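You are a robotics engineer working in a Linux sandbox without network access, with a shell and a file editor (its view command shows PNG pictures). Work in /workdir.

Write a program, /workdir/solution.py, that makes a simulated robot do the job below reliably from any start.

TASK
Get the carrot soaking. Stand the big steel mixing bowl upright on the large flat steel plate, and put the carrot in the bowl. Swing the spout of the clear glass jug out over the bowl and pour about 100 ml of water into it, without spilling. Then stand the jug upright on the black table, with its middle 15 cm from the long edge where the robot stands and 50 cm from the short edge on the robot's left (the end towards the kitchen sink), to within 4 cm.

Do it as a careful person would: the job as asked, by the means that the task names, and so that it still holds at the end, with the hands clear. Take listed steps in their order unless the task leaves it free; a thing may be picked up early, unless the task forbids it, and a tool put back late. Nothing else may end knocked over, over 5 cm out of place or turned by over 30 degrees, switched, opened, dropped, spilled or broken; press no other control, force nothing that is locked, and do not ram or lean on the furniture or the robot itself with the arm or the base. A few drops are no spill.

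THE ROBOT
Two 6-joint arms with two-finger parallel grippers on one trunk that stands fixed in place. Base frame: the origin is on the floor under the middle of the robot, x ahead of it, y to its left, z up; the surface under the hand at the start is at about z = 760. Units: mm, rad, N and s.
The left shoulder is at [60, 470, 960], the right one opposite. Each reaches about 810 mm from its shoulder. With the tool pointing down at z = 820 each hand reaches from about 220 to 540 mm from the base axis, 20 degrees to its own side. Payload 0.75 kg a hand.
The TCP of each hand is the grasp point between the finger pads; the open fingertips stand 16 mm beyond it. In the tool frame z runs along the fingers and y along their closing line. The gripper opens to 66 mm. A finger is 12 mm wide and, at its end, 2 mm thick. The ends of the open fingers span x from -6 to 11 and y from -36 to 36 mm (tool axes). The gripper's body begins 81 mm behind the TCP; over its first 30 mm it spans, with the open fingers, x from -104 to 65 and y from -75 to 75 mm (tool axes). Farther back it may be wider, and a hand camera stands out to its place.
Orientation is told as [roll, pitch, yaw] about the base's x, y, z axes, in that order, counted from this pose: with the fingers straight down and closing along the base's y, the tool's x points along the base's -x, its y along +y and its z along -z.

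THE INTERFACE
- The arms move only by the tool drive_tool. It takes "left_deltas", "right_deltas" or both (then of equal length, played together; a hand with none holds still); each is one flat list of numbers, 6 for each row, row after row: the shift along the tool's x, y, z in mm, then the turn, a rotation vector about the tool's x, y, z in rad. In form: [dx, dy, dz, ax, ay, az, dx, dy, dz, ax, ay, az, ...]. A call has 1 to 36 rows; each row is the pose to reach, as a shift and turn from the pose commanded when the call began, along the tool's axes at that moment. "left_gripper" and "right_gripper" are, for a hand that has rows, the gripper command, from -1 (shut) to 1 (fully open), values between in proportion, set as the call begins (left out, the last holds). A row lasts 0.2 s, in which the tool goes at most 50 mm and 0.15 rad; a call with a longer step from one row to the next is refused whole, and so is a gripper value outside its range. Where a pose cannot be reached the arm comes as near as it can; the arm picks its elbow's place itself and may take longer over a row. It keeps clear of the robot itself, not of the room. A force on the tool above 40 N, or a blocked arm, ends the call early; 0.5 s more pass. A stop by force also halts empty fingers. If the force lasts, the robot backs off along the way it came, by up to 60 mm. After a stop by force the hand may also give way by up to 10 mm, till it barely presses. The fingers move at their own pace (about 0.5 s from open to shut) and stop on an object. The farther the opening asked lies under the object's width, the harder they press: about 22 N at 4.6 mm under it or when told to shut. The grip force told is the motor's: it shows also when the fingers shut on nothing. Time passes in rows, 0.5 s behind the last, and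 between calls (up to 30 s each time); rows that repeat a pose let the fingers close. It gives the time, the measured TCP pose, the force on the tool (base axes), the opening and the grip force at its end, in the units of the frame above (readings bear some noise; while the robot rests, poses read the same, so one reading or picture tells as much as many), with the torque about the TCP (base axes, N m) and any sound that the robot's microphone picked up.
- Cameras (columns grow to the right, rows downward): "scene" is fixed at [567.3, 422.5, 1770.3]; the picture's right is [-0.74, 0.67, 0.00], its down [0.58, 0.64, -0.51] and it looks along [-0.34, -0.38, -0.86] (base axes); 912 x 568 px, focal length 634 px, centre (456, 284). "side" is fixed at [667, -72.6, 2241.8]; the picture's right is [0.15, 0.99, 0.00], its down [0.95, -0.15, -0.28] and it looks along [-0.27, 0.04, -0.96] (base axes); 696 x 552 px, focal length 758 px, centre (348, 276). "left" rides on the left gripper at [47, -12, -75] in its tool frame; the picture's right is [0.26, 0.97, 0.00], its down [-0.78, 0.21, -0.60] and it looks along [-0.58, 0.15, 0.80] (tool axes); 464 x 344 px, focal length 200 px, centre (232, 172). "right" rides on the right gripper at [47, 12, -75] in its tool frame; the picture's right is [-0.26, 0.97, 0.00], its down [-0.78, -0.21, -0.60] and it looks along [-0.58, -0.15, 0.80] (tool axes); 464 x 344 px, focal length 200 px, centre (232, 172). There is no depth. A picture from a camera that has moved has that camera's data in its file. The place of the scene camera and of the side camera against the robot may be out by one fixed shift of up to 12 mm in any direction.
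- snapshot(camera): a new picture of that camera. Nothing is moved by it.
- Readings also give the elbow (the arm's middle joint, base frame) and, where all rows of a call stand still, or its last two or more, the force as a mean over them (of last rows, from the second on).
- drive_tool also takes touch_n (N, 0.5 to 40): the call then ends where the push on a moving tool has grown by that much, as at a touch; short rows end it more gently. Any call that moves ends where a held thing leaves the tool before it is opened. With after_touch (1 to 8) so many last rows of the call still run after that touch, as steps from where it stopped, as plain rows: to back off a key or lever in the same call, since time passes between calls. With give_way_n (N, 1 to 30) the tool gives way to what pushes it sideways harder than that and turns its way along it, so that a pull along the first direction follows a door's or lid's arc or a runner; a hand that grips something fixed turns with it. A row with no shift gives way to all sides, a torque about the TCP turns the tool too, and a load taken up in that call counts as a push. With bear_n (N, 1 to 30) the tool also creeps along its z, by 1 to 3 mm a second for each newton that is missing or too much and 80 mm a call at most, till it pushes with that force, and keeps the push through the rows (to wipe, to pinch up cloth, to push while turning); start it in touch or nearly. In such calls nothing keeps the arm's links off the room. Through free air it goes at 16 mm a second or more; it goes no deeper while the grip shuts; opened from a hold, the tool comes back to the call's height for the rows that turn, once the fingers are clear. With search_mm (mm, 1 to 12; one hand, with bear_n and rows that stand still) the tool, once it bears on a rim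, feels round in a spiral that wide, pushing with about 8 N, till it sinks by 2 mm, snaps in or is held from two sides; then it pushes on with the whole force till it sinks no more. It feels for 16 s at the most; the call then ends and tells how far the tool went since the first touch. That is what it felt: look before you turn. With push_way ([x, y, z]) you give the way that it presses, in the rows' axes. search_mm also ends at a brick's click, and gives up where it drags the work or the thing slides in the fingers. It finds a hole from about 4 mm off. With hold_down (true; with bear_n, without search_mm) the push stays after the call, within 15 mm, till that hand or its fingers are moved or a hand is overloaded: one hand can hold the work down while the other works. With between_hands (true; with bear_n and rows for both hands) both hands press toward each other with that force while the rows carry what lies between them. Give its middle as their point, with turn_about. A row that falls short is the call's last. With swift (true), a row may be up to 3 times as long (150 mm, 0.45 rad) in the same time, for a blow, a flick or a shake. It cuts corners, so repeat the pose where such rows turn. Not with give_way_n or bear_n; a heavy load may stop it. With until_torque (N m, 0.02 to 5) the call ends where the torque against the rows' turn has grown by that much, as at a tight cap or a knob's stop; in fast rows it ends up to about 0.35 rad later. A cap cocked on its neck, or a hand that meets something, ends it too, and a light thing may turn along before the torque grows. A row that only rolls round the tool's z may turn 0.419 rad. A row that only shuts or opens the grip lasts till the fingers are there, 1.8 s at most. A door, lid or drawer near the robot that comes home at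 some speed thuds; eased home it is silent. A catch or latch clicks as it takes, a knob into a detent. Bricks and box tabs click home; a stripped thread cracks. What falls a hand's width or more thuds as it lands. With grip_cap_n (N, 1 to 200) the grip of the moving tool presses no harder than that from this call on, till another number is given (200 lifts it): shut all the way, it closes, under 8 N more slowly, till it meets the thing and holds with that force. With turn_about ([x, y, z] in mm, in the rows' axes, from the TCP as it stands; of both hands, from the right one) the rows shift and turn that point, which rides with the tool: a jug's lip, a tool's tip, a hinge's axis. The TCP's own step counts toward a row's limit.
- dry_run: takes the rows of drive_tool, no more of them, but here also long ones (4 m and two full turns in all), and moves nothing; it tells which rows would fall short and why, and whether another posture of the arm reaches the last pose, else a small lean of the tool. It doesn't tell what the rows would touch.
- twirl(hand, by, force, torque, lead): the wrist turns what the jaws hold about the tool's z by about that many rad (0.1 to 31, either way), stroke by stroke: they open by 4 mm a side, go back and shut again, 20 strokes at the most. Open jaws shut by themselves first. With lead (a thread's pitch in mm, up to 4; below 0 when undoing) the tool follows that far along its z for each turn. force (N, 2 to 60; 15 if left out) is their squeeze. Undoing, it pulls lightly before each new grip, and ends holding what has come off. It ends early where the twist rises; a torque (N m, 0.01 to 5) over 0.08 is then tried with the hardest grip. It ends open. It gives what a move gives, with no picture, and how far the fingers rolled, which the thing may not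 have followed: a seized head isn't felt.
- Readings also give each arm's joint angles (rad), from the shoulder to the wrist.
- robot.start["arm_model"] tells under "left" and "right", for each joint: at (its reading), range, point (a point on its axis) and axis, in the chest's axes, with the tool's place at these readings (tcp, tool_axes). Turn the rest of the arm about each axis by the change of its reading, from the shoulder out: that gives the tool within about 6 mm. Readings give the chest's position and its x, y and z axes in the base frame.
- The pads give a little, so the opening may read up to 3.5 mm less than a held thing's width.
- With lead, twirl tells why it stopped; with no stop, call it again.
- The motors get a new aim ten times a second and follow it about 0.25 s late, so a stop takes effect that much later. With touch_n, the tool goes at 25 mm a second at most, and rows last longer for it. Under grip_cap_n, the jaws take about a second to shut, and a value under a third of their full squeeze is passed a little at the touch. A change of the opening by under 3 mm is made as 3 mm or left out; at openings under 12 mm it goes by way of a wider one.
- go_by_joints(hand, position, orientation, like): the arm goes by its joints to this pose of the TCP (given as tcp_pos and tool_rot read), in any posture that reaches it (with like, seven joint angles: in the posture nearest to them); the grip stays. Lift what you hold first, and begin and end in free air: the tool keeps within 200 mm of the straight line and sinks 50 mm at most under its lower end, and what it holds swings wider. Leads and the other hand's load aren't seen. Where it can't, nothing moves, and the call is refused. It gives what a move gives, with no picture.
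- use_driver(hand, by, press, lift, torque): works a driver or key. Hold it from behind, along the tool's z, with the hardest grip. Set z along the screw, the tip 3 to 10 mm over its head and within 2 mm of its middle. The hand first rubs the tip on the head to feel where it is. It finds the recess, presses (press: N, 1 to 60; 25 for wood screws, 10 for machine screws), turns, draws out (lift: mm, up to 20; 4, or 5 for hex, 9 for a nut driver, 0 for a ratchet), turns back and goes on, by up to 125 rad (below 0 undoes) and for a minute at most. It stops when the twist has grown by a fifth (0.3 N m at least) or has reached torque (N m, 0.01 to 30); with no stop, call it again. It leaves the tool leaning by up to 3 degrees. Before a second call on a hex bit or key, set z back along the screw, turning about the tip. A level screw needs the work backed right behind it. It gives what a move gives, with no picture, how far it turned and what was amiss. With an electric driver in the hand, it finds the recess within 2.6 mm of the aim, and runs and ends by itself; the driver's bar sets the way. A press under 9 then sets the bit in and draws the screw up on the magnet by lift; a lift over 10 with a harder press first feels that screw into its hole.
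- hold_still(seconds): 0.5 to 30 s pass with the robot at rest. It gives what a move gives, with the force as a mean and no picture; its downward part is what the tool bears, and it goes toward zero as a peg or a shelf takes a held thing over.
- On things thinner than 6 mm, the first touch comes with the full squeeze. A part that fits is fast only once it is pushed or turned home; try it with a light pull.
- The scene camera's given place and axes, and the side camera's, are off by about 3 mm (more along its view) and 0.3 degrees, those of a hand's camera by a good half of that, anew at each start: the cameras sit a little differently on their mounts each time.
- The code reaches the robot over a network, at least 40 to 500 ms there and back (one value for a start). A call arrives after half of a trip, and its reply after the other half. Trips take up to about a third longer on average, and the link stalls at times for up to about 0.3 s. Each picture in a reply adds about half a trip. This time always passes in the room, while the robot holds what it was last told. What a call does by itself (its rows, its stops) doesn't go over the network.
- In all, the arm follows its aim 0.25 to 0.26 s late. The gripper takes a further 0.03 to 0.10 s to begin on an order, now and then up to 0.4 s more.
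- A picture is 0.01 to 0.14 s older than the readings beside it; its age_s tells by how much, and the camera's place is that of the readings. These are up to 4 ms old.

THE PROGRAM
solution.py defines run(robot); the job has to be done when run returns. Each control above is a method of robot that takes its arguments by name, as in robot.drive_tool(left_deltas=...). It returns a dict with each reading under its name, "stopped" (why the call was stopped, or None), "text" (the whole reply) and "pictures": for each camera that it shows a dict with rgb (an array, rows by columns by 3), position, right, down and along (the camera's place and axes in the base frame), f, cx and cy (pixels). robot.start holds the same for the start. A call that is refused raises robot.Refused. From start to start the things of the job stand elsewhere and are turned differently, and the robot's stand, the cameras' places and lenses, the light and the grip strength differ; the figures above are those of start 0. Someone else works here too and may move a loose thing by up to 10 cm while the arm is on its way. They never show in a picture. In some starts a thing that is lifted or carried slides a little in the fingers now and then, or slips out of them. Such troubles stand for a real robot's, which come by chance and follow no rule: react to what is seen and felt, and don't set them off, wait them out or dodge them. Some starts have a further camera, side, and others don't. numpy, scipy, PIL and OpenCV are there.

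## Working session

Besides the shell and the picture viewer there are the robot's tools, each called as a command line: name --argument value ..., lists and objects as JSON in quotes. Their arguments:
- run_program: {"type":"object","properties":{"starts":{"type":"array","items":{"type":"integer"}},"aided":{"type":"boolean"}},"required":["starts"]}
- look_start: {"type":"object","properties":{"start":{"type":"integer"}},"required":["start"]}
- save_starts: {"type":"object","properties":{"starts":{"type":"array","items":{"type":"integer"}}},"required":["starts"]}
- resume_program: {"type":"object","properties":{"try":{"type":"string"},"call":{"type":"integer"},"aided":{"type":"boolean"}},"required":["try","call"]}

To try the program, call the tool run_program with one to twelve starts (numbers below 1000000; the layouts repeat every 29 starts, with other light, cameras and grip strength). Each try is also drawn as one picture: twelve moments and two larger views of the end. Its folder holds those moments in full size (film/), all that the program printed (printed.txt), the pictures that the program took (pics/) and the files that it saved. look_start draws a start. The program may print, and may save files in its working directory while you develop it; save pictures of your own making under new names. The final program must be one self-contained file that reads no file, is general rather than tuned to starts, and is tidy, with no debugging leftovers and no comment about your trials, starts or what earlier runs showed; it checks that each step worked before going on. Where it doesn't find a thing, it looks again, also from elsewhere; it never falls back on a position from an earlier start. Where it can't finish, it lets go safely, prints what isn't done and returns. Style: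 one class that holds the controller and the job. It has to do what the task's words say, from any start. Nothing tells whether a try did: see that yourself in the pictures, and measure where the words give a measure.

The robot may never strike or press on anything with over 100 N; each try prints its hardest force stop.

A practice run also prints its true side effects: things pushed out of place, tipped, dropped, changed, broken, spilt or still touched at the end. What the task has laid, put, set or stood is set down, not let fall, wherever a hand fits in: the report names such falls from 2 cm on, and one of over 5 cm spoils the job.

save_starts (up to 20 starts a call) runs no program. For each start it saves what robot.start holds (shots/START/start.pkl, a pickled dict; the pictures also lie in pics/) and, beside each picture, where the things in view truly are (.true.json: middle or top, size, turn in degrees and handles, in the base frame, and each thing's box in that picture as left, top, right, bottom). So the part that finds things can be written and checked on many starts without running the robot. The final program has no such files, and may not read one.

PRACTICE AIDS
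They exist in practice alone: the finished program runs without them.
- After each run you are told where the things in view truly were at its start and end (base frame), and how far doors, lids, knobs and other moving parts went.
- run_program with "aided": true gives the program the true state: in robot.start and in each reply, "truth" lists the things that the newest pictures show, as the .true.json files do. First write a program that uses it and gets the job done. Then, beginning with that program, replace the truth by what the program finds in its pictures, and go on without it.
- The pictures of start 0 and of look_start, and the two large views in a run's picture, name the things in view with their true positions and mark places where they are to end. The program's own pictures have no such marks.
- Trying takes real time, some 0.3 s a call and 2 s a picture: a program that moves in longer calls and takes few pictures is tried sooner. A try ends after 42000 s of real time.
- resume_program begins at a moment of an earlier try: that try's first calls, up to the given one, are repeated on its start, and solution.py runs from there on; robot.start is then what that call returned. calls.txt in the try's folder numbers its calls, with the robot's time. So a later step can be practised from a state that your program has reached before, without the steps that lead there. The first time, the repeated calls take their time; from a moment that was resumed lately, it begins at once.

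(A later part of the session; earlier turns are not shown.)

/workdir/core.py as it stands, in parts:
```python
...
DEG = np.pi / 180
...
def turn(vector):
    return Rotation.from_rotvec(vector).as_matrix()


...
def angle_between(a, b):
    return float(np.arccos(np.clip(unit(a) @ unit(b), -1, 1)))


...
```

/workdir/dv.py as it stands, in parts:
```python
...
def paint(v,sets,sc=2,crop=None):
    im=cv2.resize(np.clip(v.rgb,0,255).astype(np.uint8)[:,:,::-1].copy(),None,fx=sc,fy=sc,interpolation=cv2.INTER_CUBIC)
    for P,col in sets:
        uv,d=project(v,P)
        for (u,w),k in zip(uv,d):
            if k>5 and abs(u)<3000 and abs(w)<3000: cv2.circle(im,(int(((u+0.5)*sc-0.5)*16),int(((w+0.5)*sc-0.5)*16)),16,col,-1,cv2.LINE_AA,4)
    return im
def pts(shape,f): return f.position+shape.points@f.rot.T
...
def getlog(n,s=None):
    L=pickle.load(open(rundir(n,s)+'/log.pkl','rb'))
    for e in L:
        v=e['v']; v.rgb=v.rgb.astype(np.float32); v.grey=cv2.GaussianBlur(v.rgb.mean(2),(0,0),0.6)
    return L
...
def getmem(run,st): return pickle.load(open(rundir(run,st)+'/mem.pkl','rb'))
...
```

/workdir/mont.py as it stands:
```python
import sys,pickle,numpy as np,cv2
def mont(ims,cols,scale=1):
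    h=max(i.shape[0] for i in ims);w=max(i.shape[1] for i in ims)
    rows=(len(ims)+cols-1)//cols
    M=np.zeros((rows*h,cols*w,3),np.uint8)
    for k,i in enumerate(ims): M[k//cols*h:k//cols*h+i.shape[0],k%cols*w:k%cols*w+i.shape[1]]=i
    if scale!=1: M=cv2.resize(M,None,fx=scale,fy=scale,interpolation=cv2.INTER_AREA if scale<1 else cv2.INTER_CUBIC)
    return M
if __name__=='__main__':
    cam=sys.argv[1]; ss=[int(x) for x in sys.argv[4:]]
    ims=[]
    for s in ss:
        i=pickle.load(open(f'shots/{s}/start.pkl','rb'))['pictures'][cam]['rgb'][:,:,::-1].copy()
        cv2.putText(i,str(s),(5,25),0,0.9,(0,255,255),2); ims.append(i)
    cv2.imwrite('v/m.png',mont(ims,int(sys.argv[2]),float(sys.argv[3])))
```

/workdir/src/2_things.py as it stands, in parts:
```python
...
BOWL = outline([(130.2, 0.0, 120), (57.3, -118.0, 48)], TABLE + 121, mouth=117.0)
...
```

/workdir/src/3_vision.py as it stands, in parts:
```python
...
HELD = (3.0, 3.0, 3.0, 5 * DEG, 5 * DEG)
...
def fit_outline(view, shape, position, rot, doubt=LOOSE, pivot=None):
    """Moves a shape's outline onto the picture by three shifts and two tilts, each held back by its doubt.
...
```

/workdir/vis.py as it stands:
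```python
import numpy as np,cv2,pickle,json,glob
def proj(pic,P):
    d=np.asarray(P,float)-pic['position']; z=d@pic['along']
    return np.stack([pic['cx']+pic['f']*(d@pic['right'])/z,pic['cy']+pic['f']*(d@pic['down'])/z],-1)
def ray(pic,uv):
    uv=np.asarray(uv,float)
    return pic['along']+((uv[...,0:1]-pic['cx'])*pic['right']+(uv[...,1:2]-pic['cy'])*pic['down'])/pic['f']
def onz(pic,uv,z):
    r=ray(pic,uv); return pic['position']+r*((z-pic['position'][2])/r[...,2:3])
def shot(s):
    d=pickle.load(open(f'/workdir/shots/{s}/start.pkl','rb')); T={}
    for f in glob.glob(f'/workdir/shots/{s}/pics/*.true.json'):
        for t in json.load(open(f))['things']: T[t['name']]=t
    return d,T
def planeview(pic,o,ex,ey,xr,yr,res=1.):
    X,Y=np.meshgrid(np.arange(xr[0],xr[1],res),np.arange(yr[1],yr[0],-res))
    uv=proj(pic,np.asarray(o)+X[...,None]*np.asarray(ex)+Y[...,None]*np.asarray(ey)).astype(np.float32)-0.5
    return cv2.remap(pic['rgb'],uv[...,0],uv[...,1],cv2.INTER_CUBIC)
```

run_program --starts '[145,146,147,149,151,152]'

```text
start 145: the program ran to its end; ended at 315 s after 150 calls; force stops 0; side effects: none; picture: runs/035_start145/film.png
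truly, at the start (base frame, mm): steel mixing bowl middle [360.0, -200.0, 822.0], turned 90.0 degrees; large steel plate middle [370.0, 70.0, 772.0], turned 90.0 degrees; carrot middle [352.0, -434.0, 776.0], turned 73.0 degrees; glass jug middle [386.0, 285.0, 873.0], turned -180.0 degrees; black glass table top [350.0, -100.0, 760.0], turned 90.0 degrees; small burner knob middle [510.0, 163.0, 843.0], turned to 0.0 degrees (shut 0.0, open 160.0); big burner knob middle [510.0, -197.0, 843.0], turned to 0.0 degrees (shut 0.0, open 160.0); banana leaf middle [659.0, -197.0, 950.0], its own corners [[721.0, -299.0, 954.0], [702.0, -86.0, 955.0], [598.0, -95.0, 959.0], [616.0, -308.0, 958.0]], 100% lying open; white plate middle [685.0, -197.0, 944.0], turned 90.0 degrees
truly, at the end (base frame, mm): steel mixing bowl middle [365.0, 68.0, 826.0], turned 91.0 degrees; large steel plate middle [371.0, 72.0, 772.0], turned 90.0 degrees; carrot middle [381.0, 87.0, 813.0], turned -121.0 degrees; glass jug middle [382.0, 368.0, 873.0], turned -173.0 degrees; black glass table top [350.0, -100.0, 760.0], turned 90.0 degrees; idli pot lid middle [578.0, 470.0, 909.0], turned 90.0 degrees; cauliflower middle [330.0, 615.0, 826.0], turned 90.0 degrees; idli pot middle [578.0, 470.0, 821.0], turned 118.0 degrees; batter tub middle [555.0, -475.0, 813.0], turned 90.0 degrees; beetroot middle [300.0, 780.0, 793.0], turned 110.0 degrees; glass pan lid middle [670.0, 722.0, 854.0], turned 95.0 degrees
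truly, parts that move: small burner knob turns from 0 (shut) to 160 (open) degrees: 0 at the start, 0 to 0 on the way, 0 at the end; big burner knob turns from 0 (shut) to 160 (open) degrees: 0 at the start, 0 to 0 on the way, 0 at the end
Trying to stand the bowl on the plate: the bowl is no longer where it was.
The bowl holds about 93 ml of water.
The jug stands 3 mm from its place.
Done.

start 146: the program ran to its end; ended at 282 s after 162 calls; force stops 0; side effects: none; picture: runs/035_start146/film.png
truly, at the start (base frame, mm): steel mixing bowl middle [360.0, -200.0, 822.0], turned 90.0 degrees; large steel plate middle [331.0, 76.0, 772.0], turned 4.0 degrees; carrot middle [334.0, -441.0, 776.0], turned -91.0 degrees; glass jug middle [297.0, 310.0, 873.0], turned 179.0 degrees; black glass table top [350.0, -100.0, 760.0], turned 90.0 degrees; small burner knob middle [510.0, 163.0, 843.0], turned to 0.0 degrees (shut 0.0, open 160.0); big burner knob middle [510.0, -197.0, 843.0], turned to 0.0 degrees (shut 0.0, open 160.0); banana leaf middle [659.0, -197.0, 950.0], its own corners [[721.0, -299.0, 954.0], [702.0, -86.0, 955.0], [598.0, -95.0, 959.0], [616.0, -308.0, 958.0]], 100% lying open
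truly, at the end (base frame, mm): steel mixing bowl middle [329.0, 75.0, 826.0], turned 91.0 degrees; large steel plate middle [332.0, 78.0, 772.0], turned 4.0 degrees; carrot middle [333.0, 93.0, 808.0], turned -115.0 degrees; glass jug middle [381.0, 371.0, 873.0], turned -143.0 degrees; black glass table top [350.0, -100.0, 760.0], turned 90.0 degrees; idli pot lid middle [578.0, 470.0, 909.0], turned 90.0 degrees; cauliflower middle [330.0, 615.0, 826.0], turned 90.0 degrees; idli pot middle [578.0, 470.0, 821.0], turned 118.0 degrees; batter tub middle [555.0, -475.0, 813.0], turned 90.0 degrees; beetroot middle [300.0, 780.0, 793.0], turned 110.0 degrees; glass pan lid middle [670.0, 722.0, 854.0], turned 95.0 degrees; green pan middle [589.0, 731.0, 797.0], turned 174.0 degrees
truly, parts that move: small burner knob turns from 0 (shut) to 160 (open) degrees: 0 at the start, 0 to 0 on the way, 0 at the end; big burner knob turns from 0 (shut) to 160 (open) degrees: 0 at the start, 0 to 0 on the way, 0 at the end; mixer knob turns from 0 (shut) to 60 (open) degrees: 0 at the start, 0 to 0 on the way, 0 at the end
Trying to find the jug's place: I don't see the table's edges.
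The bowl holds about 98 ml of water.
The jug stands 1 mm from its place.
Done.

start 147: the program ran to its end; ended at 542 s after 275 calls; force stops 7, the hardest at 40 N; side effects: none; picture: runs/035_start147/film.png
truly, at the start (base frame, mm): steel mixing bowl middle [360.0, -250.0, 822.0], turned 90.0 degrees; large steel plate middle [370.0, 20.0, 772.0], turned 90.0 degrees; carrot middle [378.0, -468.0, 776.0], turned 165.0 degrees; glass jug middle [290.0, 224.0, 873.0], turned -3.0 degrees; black glass table top [350.0, -150.0, 760.0], turned 90.0 degrees; idli pot lid middle [578.0, 420.0, 909.0], turned 90.0 degrees; big burner knob middle [510.0, -247.0, 843.0], turned to 0.0 degrees (shut 0.0, open 160.0); cauliflower middle [330.0, 565.0, 826.0], turned 90.0 degrees; banana leaf middle [659.0, -247.0, 950.0], its own corners [[721.0, -349.0, 954.0], [702.0, -136.0, 955.0], [598.0, -145.0, 959.0], [616.0, -358.0, 958.0]], 100% lying open; white plate middle [685.0, -247.0, 944.0], turned 90.0 degrees; idli pot middle [578.0, 420.0, 821.0], turned 118.0 degrees; steel spoon middle [734.0, -322.0, 953.0], turned 92.0 degrees; batter tub middle [555.0, -525.0, 813.0], turned 90.0 degrees; beetroot middle [300.0, 730.0, 793.0], turned 110.0 degrees; glass pan lid middle [670.0, 672.0, 854.0], turned 95.0 degrees; green pan middle [589.0, 681.0, 797.0], turned 174.0 degrees
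truly, at the end (base frame, mm): steel mixing bowl middle [368.0, 26.0, 826.0], turned 86.0 degrees; large steel plate middle [371.0, 22.0, 772.0], turned 90.0 degrees; carrot middle [374.0, 43.0, 809.0], turned -122.0 degrees; glass jug middle [374.0, 301.0, 873.0], turned 171.0 degrees; black glass table top [350.0, -150.0, 760.0], turned 90.0 degrees; idli pot lid middle [578.0, 420.0, 909.0], turned 90.0 degrees; cauliflower middle [330.0, 565.0, 826.0], turned 90.0 degrees; idli pot middle [578.0, 420.0, 821.0], turned 118.0 degrees; batter tub middle [555.0, -525.0, 813.0], turned 90.0 degrees; big burner knob middle [510.0, -247.0, 843.0], turned to 0.3 degrees (shut 0.0, open 160.0); beetroot middle [300.0, 730.0, 793.0], turned 110.0 degrees
truly, parts that move: big burner knob turns from 0 (shut) to 160 (open) degrees: 0 at the start, 0 to 0.3 on the way, 0.3 at the end; small burner knob turns from 0 (shut) to 160 (open) degrees: 0 at the start, 0 to 0 on the way, 0 at the end
Trying to stand the bowl on the plate: the bowl hangs askew in the fingers.
Trying to stand the bowl on the plate: the bowl hangs askew in the fingers.
Trying to pour the water: the jug has slipped out of the fingers.
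Trying to pour the water: the left hand is held up: stopped in row 4 (left hand): the force on the tool passed its limit at 40 N (the readings are from after the stop); the commanded pose is now the measured one.
Trying to pour the water: the left arm is held up on its way.
The bowl holds about 111 ml of water.
The jug stands 6 mm from its place.
Done.

start 149: the program ran to its end; ended at 356 s after 183 calls; force stops 0; side effects: none; picture: runs/035_start149/film.png
truly, at the start (base frame, mm): steel mixing bowl middle [360.0, -223.0, 822.0], turned 4.0 degrees; large steel plate middle [390.0, 79.0, 772.0], turned -83.0 degrees; carrot middle [280.0, -470.0, 776.0], turned -1.0 degrees; glass jug middle [302.0, 337.0, 873.0], turned -79.0 degrees; black glass table top [350.0, -100.0, 760.0], turned 90.0 degrees; big burner knob middle [510.0, -197.0, 843.0], turned to 0.0 degrees (shut 0.0, open 160.0); small burner knob middle [510.0, 163.0, 843.0], turned to 0.0 degrees (shut 0.0, open 160.0); banana leaf middle [659.0, -197.0, 950.0], its own corners [[721.0, -299.0, 954.0], [702.0, -86.0, 955.0], [598.0, -95.0, 959.0], [616.0, -308.0, 958.0]], 100% lying open; white plate middle [685.0, -197.0, 944.0], turned 90.0 degrees
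truly, at the end (base frame, mm): steel mixing bowl middle [378.0, 79.0, 826.0], turned 5.0 degrees; large steel plate middle [390.0, 80.0, 772.0], turned -83.0 degrees; carrot middle [381.0, 98.0, 807.0], turned -115.0 degrees; glass jug middle [361.0, 363.0, 873.0], turned -8.0 degrees; black glass table top [350.0, -100.0, 760.0], turned 90.0 degrees; idli pot lid middle [578.0, 470.0, 909.0], turned 90.0 degrees; cauliflower middle [330.0, 615.0, 826.0], turned 90.0 degrees; idli pot middle [578.0, 470.0, 821.0], turned 118.0 degrees; batter tub middle [555.0, -475.0, 813.0], turned 90.0 degrees; beetroot middle [300.0, 780.0, 793.0], turned 110.0 degrees; glass pan lid middle [670.0, 722.0, 854.0], turned 95.0 degrees; green pan middle [589.0, 731.0, 797.0], turned 174.0 degrees
truly, parts that move: big burner knob turns from 0 (shut) to 160 (open) degrees: 0 at the start, 0 to 0 on the way, 0 at the end; small burner knob turns from 0 (shut) to 160 (open) degrees: 0 at the start, 0 to 0 on the way, 0 at the end
The bowl holds about 103 ml of water.
The jug stands 4 mm from its place.
Done.

start 151: the program ran to its end; ended at 349 s after 162 calls; force stops 0; side effects: none; picture: runs/035_start151/film.png
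truly, at the start (base frame, mm): steel mixing bowl middle [323.0, -169.0, 822.0], turned 84.0 degrees; large steel plate middle [363.0, 176.0, 772.0], turned 178.0 degrees; carrot middle [338.0, -375.0, 776.0], turned -158.0 degrees; glass jug middle [290.0, 398.0, 873.0], turned 8.0 degrees; black glass table top [350.0, 0.0, 760.0], turned 90.0 degrees; big burner knob middle [510.0, -97.0, 843.0], turned to 0.0 degrees (shut 0.0, open 160.0); small burner knob middle [510.0, 263.0, 843.0], turned to 0.0 degrees (shut 0.0, open 160.0); banana leaf middle [659.0, -97.0, 950.0], its own corners [[721.0, -199.0, 954.0], [702.0, 14.0, 955.0], [598.0, 5.0, 959.0], [616.0, -208.0, 958.0]], 100% lying open; white plate middle [685.0, -97.0, 944.0], turned 90.0 degrees
truly, at the end (base frame, mm): steel mixing bowl middle [352.0, 146.0, 826.0], turned 84.0 degrees; large steel plate middle [361.0, 173.0, 772.0], turned 178.0 degrees; carrot middle [347.0, 149.0, 810.0], turned 132.0 degrees; glass jug middle [385.0, 466.0, 873.0], turned -171.0 degrees; black glass table top [350.0, 0.0, 760.0], turned 90.0 degrees; idli pot lid middle [578.0, 570.0, 909.0], turned 90.0 degrees; cauliflower middle [330.0, 715.0, 826.0], turned 90.0 degrees; idli pot middle [578.0, 570.0, 821.0], turned 118.0 degrees; beetroot middle [300.0, 880.0, 793.0], turned 110.0 degrees; canister lid middle [560.0, -650.0, 832.0], turned 90.0 degrees; batter tub middle [555.0, -375.0, 813.0], turned 90.0 degrees; glass pan lid middle [670.0, 822.0, 854.0], turned 95.0 degrees; idli dish middle [545.0, -525.0, 778.0], turned 90.0 degrees; green pan middle [589.0, 831.0, 797.0], turned 174.0 degrees; mixer plug middle [305.0, -790.0, 794.0], turned 90.0 degrees
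truly, parts that move: big burner knob turns from 0 (shut) to 160 (open) degrees: 0 at the start, 0 to 0 on the way, 0 at the end; small burner knob turns from 0 (shut) to 160 (open) degrees: 0 at the start, 0 to 0 on the way, 0 at the end; mixer knob turns from 0 (shut) to 60 (open) degrees: 0 at the start, 0 to 0 on the way, 0 at the end
The bowl holds about 98 ml of water.
The jug stands 6 mm from its place.
Done.

start 152: the program ran to its end; ended at 279 s after 161 calls; force stops 0; side effects: none; picture: runs/035_start152/film.png
truly, at the start (base frame, mm): steel mixing bowl middle [358.0, -111.0, 822.0], turned 2.0 degrees; large steel plate middle [331.0, 180.0, 772.0], turned 91.0 degrees; carrot middle [291.0, -393.0, 776.0], turned 108.0 degrees; glass jug middle [386.0, 385.0, 873.0], turned -180.0 degrees; black glass table top [350.0, 0.0, 760.0], turned 90.0 degrees; small burner knob middle [510.0, 263.0, 843.0], turned to 0.0 degrees (shut 0.0, open 160.0); big burner knob middle [510.0, -97.0, 843.0], turned to 0.0 degrees (shut 0.0, open 160.0); banana leaf middle [659.0, -97.0, 950.0], its own corners [[721.0, -199.0, 954.0], [702.0, 14.0, 955.0], [598.0, 5.0, 959.0], [616.0, -208.0, 958.0]], 100% lying open; white plate middle [685.0, -97.0, 944.0], turned 90.0 degrees
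truly, at the end (base frame, mm): steel mixing bowl middle [327.0, 163.0, 826.0], turned 13.0 degrees; large steel plate middle [333.0, 180.0, 772.0], turned 91.0 degrees; carrot middle [347.0, 155.0, 803.0], turned 133.0 degrees; glass jug middle [386.0, 474.0, 873.0], turned -174.0 degrees; cauliflower middle [330.0, 715.0, 826.0], turned 90.0 degrees; idli pot lid middle [578.0, 570.0, 909.0], turned 90.0 degrees; idli pot middle [578.0, 570.0, 821.0], turned 118.0 degrees; beetroot middle [300.0, 880.0, 793.0], turned 110.0 degrees; glass pan lid middle [670.0, 822.0, 854.0], turned 95.0 degrees; green pan middle [589.0, 831.0, 797.0], turned 174.0 degrees; canister lid middle [560.0, -650.0, 832.0], turned 90.0 degrees; batter tub middle [555.0, -375.0, 813.0], turned 90.0 degrees; idli dish middle [545.0, -525.0, 778.0], turned 90.0 degrees
truly, parts that move: small burner knob turns from 0 (shut) to 160 (open) degrees: 0 at the start, 0 to 0 on the way, 0 at the end; big burner knob turns from 0 (shut) to 160 (open) degrees: 0 at the start, 0 to 0 on the way, 0 at the end
The bowl holds about 111 ml of water.
The jug stands 3 mm from its place.
Done.
```

```bash
cd /workdir; printf "import sys; sys.path.insert(0,'/workdir')\nfrom dbg import run\n" > solution.py
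```

```text
(no output)
```

run_program --starts '[147,146,145]' --aided true

```text
start 147: the program ran to its end; ended at 286 s after 147 calls; force stops 2, the hardest at 40 N; side effects: none; picture: runs/036_start147/film.png
truly, at the start (base frame, mm): steel mixing bowl middle [360.0, -250.0, 822.0], turned 90.0 degrees; large steel plate middle [370.0, 20.0, 772.0], turned 90.0 degrees; carrot middle [378.0, -468.0, 776.0], turned 165.0 degrees; glass jug middle [290.0, 224.0, 873.0], turned -3.0 degrees; black glass table top [350.0, -150.0, 760.0], turned 90.0 degrees; idli pot lid middle [578.0, 420.0, 909.0], turned 90.0 degrees; big burner knob middle [510.0, -247.0, 843.0], turned to 0.0 degrees (shut 0.0, open 160.0); cauliflower middle [330.0, 565.0, 826.0], turned 90.0 degrees; banana leaf middle [659.0, -247.0, 950.0], its own corners [[721.0, -349.0, 954.0], [702.0, -136.0, 955.0], [598.0, -145.0, 959.0], [616.0, -358.0, 958.0]], 100% lying open; white plate middle [685.0, -247.0, 944.0], turned 90.0 degrees; idli pot middle [578.0, 420.0, 821.0], turned 118.0 degrees; steel spoon middle [734.0, -322.0, 953.0], turned 92.0 degrees; batter tub middle [555.0, -525.0, 813.0], turned 90.0 degrees; beetroot middle [300.0, 730.0, 793.0], turned 110.0 degrees; glass pan lid middle [670.0, 672.0, 854.0], turned 95.0 degrees; green pan middle [589.0, 681.0, 797.0], turned 174.0 degrees
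truly, at the end (base frame, mm): steel mixing bowl middle [368.0, 20.0, 826.0], turned 90.0 degrees; large steel plate middle [372.0, 23.0, 772.0], turned 90.0 degrees; carrot middle [374.0, 40.0, 803.0], turned -127.0 degrees; glass jug middle [382.0, 318.0, 873.0], turned -154.0 degrees; black glass table top [350.0, -150.0, 760.0], turned 90.0 degrees; idli pot lid middle [578.0, 420.0, 909.0], turned 90.0 degrees; cauliflower middle [330.0, 565.0, 826.0], turned 90.0 degrees; idli pot middle [578.0, 420.0, 821.0], turned 118.0 degrees; batter tub middle [555.0, -525.0, 813.0], turned 90.0 degrees; big burner knob middle [510.0, -247.0, 843.0], turned to 0.0 degrees (shut 0.0, open 160.0); beetroot middle [300.0, 730.0, 793.0], turned 110.0 degrees
truly, parts that move: big burner knob turns from 0 (shut) to 160 (open) degrees: 0 at the start, 0 to 0 on the way, 0 at the end; small burner knob turns from 0 (shut) to 160 (open) degrees: 0 at the start, 0 to 0 on the way, 0 at the end
The bowl holds about 101 ml of water.
The jug stands 5 mm from its place.
Done.

start 146: the program ran to its end; ended at 298 s after 161 calls; force stops 0; side effects: none; picture: runs/036_start146/film.png
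truly, at the start (base frame, mm): steel mixing bowl middle [360.0, -200.0, 822.0], turned 90.0 degrees; large steel plate middle [331.0, 76.0, 772.0], turned 4.0 degrees; carrot middle [334.0, -441.0, 776.0], turned -91.0 degrees; glass jug middle [297.0, 310.0, 873.0], turned 179.0 degrees; black glass table top [350.0, -100.0, 760.0], turned 90.0 degrees; small burner knob middle [510.0, 163.0, 843.0], turned to 0.0 degrees (shut 0.0, open 160.0); big burner knob middle [510.0, -197.0, 843.0], turned to 0.0 degrees (shut 0.0, open 160.0); banana leaf middle [659.0, -197.0, 950.0], its own corners [[721.0, -299.0, 954.0], [702.0, -86.0, 955.0], [598.0, -95.0, 959.0], [616.0, -308.0, 958.0]], 100% lying open
truly, at the end (base frame, mm): steel mixing bowl middle [328.0, 75.0, 826.0], turned 84.0 degrees; large steel plate middle [331.0, 78.0, 772.0], turned 3.0 degrees; carrot middle [332.0, 94.0, 808.0], turned -117.0 degrees; glass jug middle [385.0, 349.0, 873.0], turned 169.0 degrees; black glass table top [350.0, -100.0, 760.0], turned 90.0 degrees; idli pot lid middle [578.0, 470.0, 909.0], turned 90.0 degrees; cauliflower middle [330.0, 615.0, 826.0], turned 90.0 degrees; idli pot middle [578.0, 470.0, 821.0], turned 118.0 degrees; batter tub middle [555.0, -475.0, 813.0], turned 90.0 degrees; beetroot middle [300.0, 780.0, 793.0], turned 110.0 degrees; glass pan lid middle [670.0, 722.0, 854.0], turned 95.0 degrees
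truly, parts that move: small burner knob turns from 0 (shut) to 160 (open) degrees: 0 at the start, 0 to 0 on the way, 0 at the end; big burner knob turns from 0 (shut) to 160 (open) degrees: 0 at the start, 0 to 0 on the way, 0 at the end; mixer knob turns from 0 (shut) to 60 (open) degrees: 0 at the start, 0 to 0 on the way, 0 at the end
The bowl holds about 100 ml of water.
The jug stands 4 mm from its place.
Done.

start 145: the program ran to its end; ended at 300 s after 144 calls; force stops 0; side effects: none; picture: runs/036_start145/film.png
truly, at the start (base frame, mm): steel mixing bowl middle [360.0, -200.0, 822.0], turned 90.0 degrees; large steel plate middle [370.0, 70.0, 772.0], turned 90.0 degrees; carrot middle [352.0, -434.0, 776.0], turned 73.0 degrees; glass jug middle [386.0, 285.0, 873.0], turned -180.0 degrees; black glass table top [350.0, -100.0, 760.0], turned 90.0 degrees; small burner knob middle [510.0, 163.0, 843.0], turned to 0.0 degrees (shut 0.0, open 160.0); big burner knob middle [510.0, -197.0, 843.0], turned to 0.0 degrees (shut 0.0, open 160.0); banana leaf middle [659.0, -197.0, 950.0], its own corners [[721.0, -299.0, 954.0], [702.0, -86.0, 955.0], [598.0, -95.0, 959.0], [616.0, -308.0, 958.0]], 100% lying open; white plate middle [685.0, -197.0, 944.0], turned 90.0 degrees
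truly, at the end (base frame, mm): steel mixing bowl middle [368.0, 71.0, 826.0], turned 90.0 degrees; large steel plate middle [371.0, 71.0, 772.0], turned 90.0 degrees; carrot middle [381.0, 92.0, 814.0], turned -120.0 degrees; glass jug middle [385.0, 361.0, 873.0], turned 175.0 degrees; black glass table top [350.0, -100.0, 760.0], turned 90.0 degrees; idli pot lid middle [578.0, 470.0, 909.0], turned 90.0 degrees; cauliflower middle [330.0, 615.0, 826.0], turned 90.0 degrees; idli pot middle [578.0, 470.0, 821.0], turned 118.0 degrees; batter tub middle [555.0, -475.0, 813.0], turned 90.0 degrees; beetroot middle [300.0, 780.0, 793.0], turned 110.0 degrees; glass pan lid middle [670.0, 722.0, 854.0], turned 95.0 degrees
truly, parts that move: small burner knob turns from 0 (shut) to 160 (open) degrees: 0 at the start, 0 to 0 on the way, 0 at the end; big burner knob turns from 0 (shut) to 160 (open) degrees: 0 at the start, 0 to 0 on the way, 0 at the end
The bowl holds about 99 ml of water.
The jug stands 4 mm from its place.
Done.
```

```bash
cd /workdir; grep -v '^tilt' runs/036_start147/dbg.txt | cut -c1-210 | sed 's/drive_tool stopped in //; s/the force on the tool passed its limit//'; grep -E 'survey|Trying' runs/036_start146/dbg.txt | cut -c1-160; head -8 runs/036_start145/dbg.txt | cut -c1-200
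```

```text
[4 6s] locate plate [356.7  11.8 783. ] 0.97/0.84 plate [370, 20, 772] y90 t0 z760
[6 14s] plate [352.3  18.1 782. ] 0.97/0.95 plate [370, 20, 772] y90 t0 z760 stove 502
[10 19s] locate bowl [ 366.4 -255.9  882.1] 0.83/0.78 bowl [360, -250, 822] y90 t0 z760
[16 31s] take bowl right err [-0.5  1.2 -2.1] w 11.1 F 32.3 [ 357.6 -254.4  882.5] -1 bowl [360, -248, 823] y90 t0 z759
[18 33s] held True [  0.  121.7   7.1] [  1.   19.  -54.1] tilt 1.1 [ 356.  -253.9  927. ] bowl [358, -250, 868] y91 t0 z805
[22 36s] plate [352.1  17.8 782. ] 0.99/0.94 plate [370, 20, 772] y90 t0 z760 stove 501
[24 42s] plate [353.   17.5 782. ] 0.82/0.43 plate [370, 20, 772] y90 t0 z760 stove 501 bowl [336.1  12.3 952.7] t1.0 bowl [352, 14, 893] y90 t1 z826
[33 57s] plate [355.2  19.  782. ] 0.69/0.35 plate [371, 21, 772] y90 t0 z760 stove 501 bowl [351.7  16.  887. ] t0.5 bowl [367, 18, 826] y90 t0 z764
[41 69s] take carrot right err [-0.1 -0.7 -0.3] w 26.5 F 32.6 [ 345.3 -464.   781.7] 164 carrot [378, -469, 776] y165 t1 z760
[44 75s] sight_bowl left [352.2  15.8 886.4] 0.95/0.98 bowl [367, 18, 826] y90 t0 z764 carrot [241, -180, 942] y-121 t2 z923
[53 96s] sight_bowl left [353.3  17.6 886.4] 0.93/0.97 bowl [368, 20, 826] y90 t0 z764 carrot [374, 40, 803] y-127 t57 z760
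[55 104s] survey [365.8 305.4 760. ] [370. 320. 760.] None None jug [290, 224, 873] y-3 t0 z760
[58 114s] sight_bowl right [373.8  21.3 885.5] 0.84/0.85 bowl [368, 20, 826] y90 t0 z764 carrot [374, 40, 803] y-127 t57 z760
[60 118s] locate jug [314.3 221.9 955.5] 1.00/0.73 jug [290, 224, 873] y-3 t0 z760
[68 137s] take jug left err [-1.   0.1 -1.3] w 3.6 F 33.3 [312.3 219.8 957.1] -3 jug [294, 223, 873] y2 t1 z759
[69 137s] held True [ 4.1 46.5 -9.4] [  0.1   3.3 -57.2] tilt 1.0 [314.9 222.7 958.1] jug [294, 223, 873] y2 t1 z759
[71 140s] held True [  4.9  46.2 -10.1] [  0.3   3.  -57.2] tilt 1.6 [313.4 225.2 977. ] jug [291, 227, 892] y3 t1 z778
[73 144s] sight_bowl right [373.9  21.3 885.8] 0.84/0.83 bowl [368, 20, 826] y90 t0 z764 carrot [374, 40, 803] y-127 t57 z760
[76 155s] held True [  4.2  43.3 -10.6] [  0.3   1.9 -57.3] tilt 27.3 [ 359.8  140.2 1137.2] jug [371, 83, 1072] y121 t26 z923
[78 159s] held True [ 4.8 43.9 -9.4] [  1.2  -4.1 -57.1] tilt 47.9 [ 401.1   10.3 1084.8] jug [415, -68, 1052] y136 t50 z896
The bowl holds about 101 ml of water.
[133 255s] STOP row 3 (left hand):  at 40 N  [0.4, 0.9, -4.2] [-1.0, -0.9, 0.0]
[134 256s] STOP row 4 (left hand):  at 40 N  [-20.8, 17.0, -24.9] [-0.4, -1.2, 0.5]
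[137 267s] held True [ 2.5 45.  -2.7] [ -1.9   3.8 -57.1] tilt 8.7 [ 353.7  309.4 1144.8] jug [390, 306, 1066] y-167 t9 z938
[139 272s] held True [ 2.7 44.6  0. ] [ -2.5   4.5 -57.1] tilt 1.8 [351.9 303.6 990.3] jug [383, 311, 909] y-160 t2 z791
[147 285s] survey [368.7 309.6 760. ] [370. 320. 760.] [360.7 309.4 954.7] 0.96/0.95 jug [382, 318, 873] y-154 t0 z760
The jug stands 5 mm from its place.
Done.
[52 96s] survey [372.5 351.3 760. ] [370. 370. 760.] None None jug [297, 310, 873] y179 t0 z760
[161 298s] survey [372.2 357.2 760. ] [370. 370. 760.] [361.1 354.  956.1] 0.95/1.00 jug [385, 349, 873] y169 t0 z760
[2 2s] locate plate [371.3  66.7 783.1] 0.94/0.87 plate [370, 70, 772] y90 t0 z760
[4 10s] plate [359.4  67.  782. ] 0.98/0.96 plate [370, 70, 772] y90 t0 z760 stove 509
[6 13s] locate bowl [ 362.1 -189.   881.8] 0.85/0.80 bowl [360, -200, 822] y90 t0 z760
[13 27s] take bowl right err [ 0.5 -0.   2.8] w 13.0 F 33.7 [ 357.7 -199.3  883.8] 0 bowl [361, -192, 824] y92 t0 z760
[15 29s] held True [  3.7 125.7  14. ] [ -0.4  18.9 -54.1] tilt 0.5 [ 355.5 -192.5  926.6] bowl [359, -193, 865] y92 t0 z802
[19 33s] plate [360.5  68.8 782. ] 1.00/0.97 plate [370, 70, 772] y90 t0 z760 stove 510
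[21 39s] plate [361.1  68.6 782. ] 0.83/0.54 plate [370, 70, 772] y90 t0 z760 stove 510 bowl [359.1  54.8 956. ] t1.8 bowl [367, 55, 896] y91 t2 z827
[30 56s] plate [362.1  69.7 782. ] 0.81/0.38 plate [371, 71, 772] y90 t0 z760 stove 510 bowl [360.8  68.9 888.1] t0.4 bowl [368, 70, 826] y91 t0 z764
```

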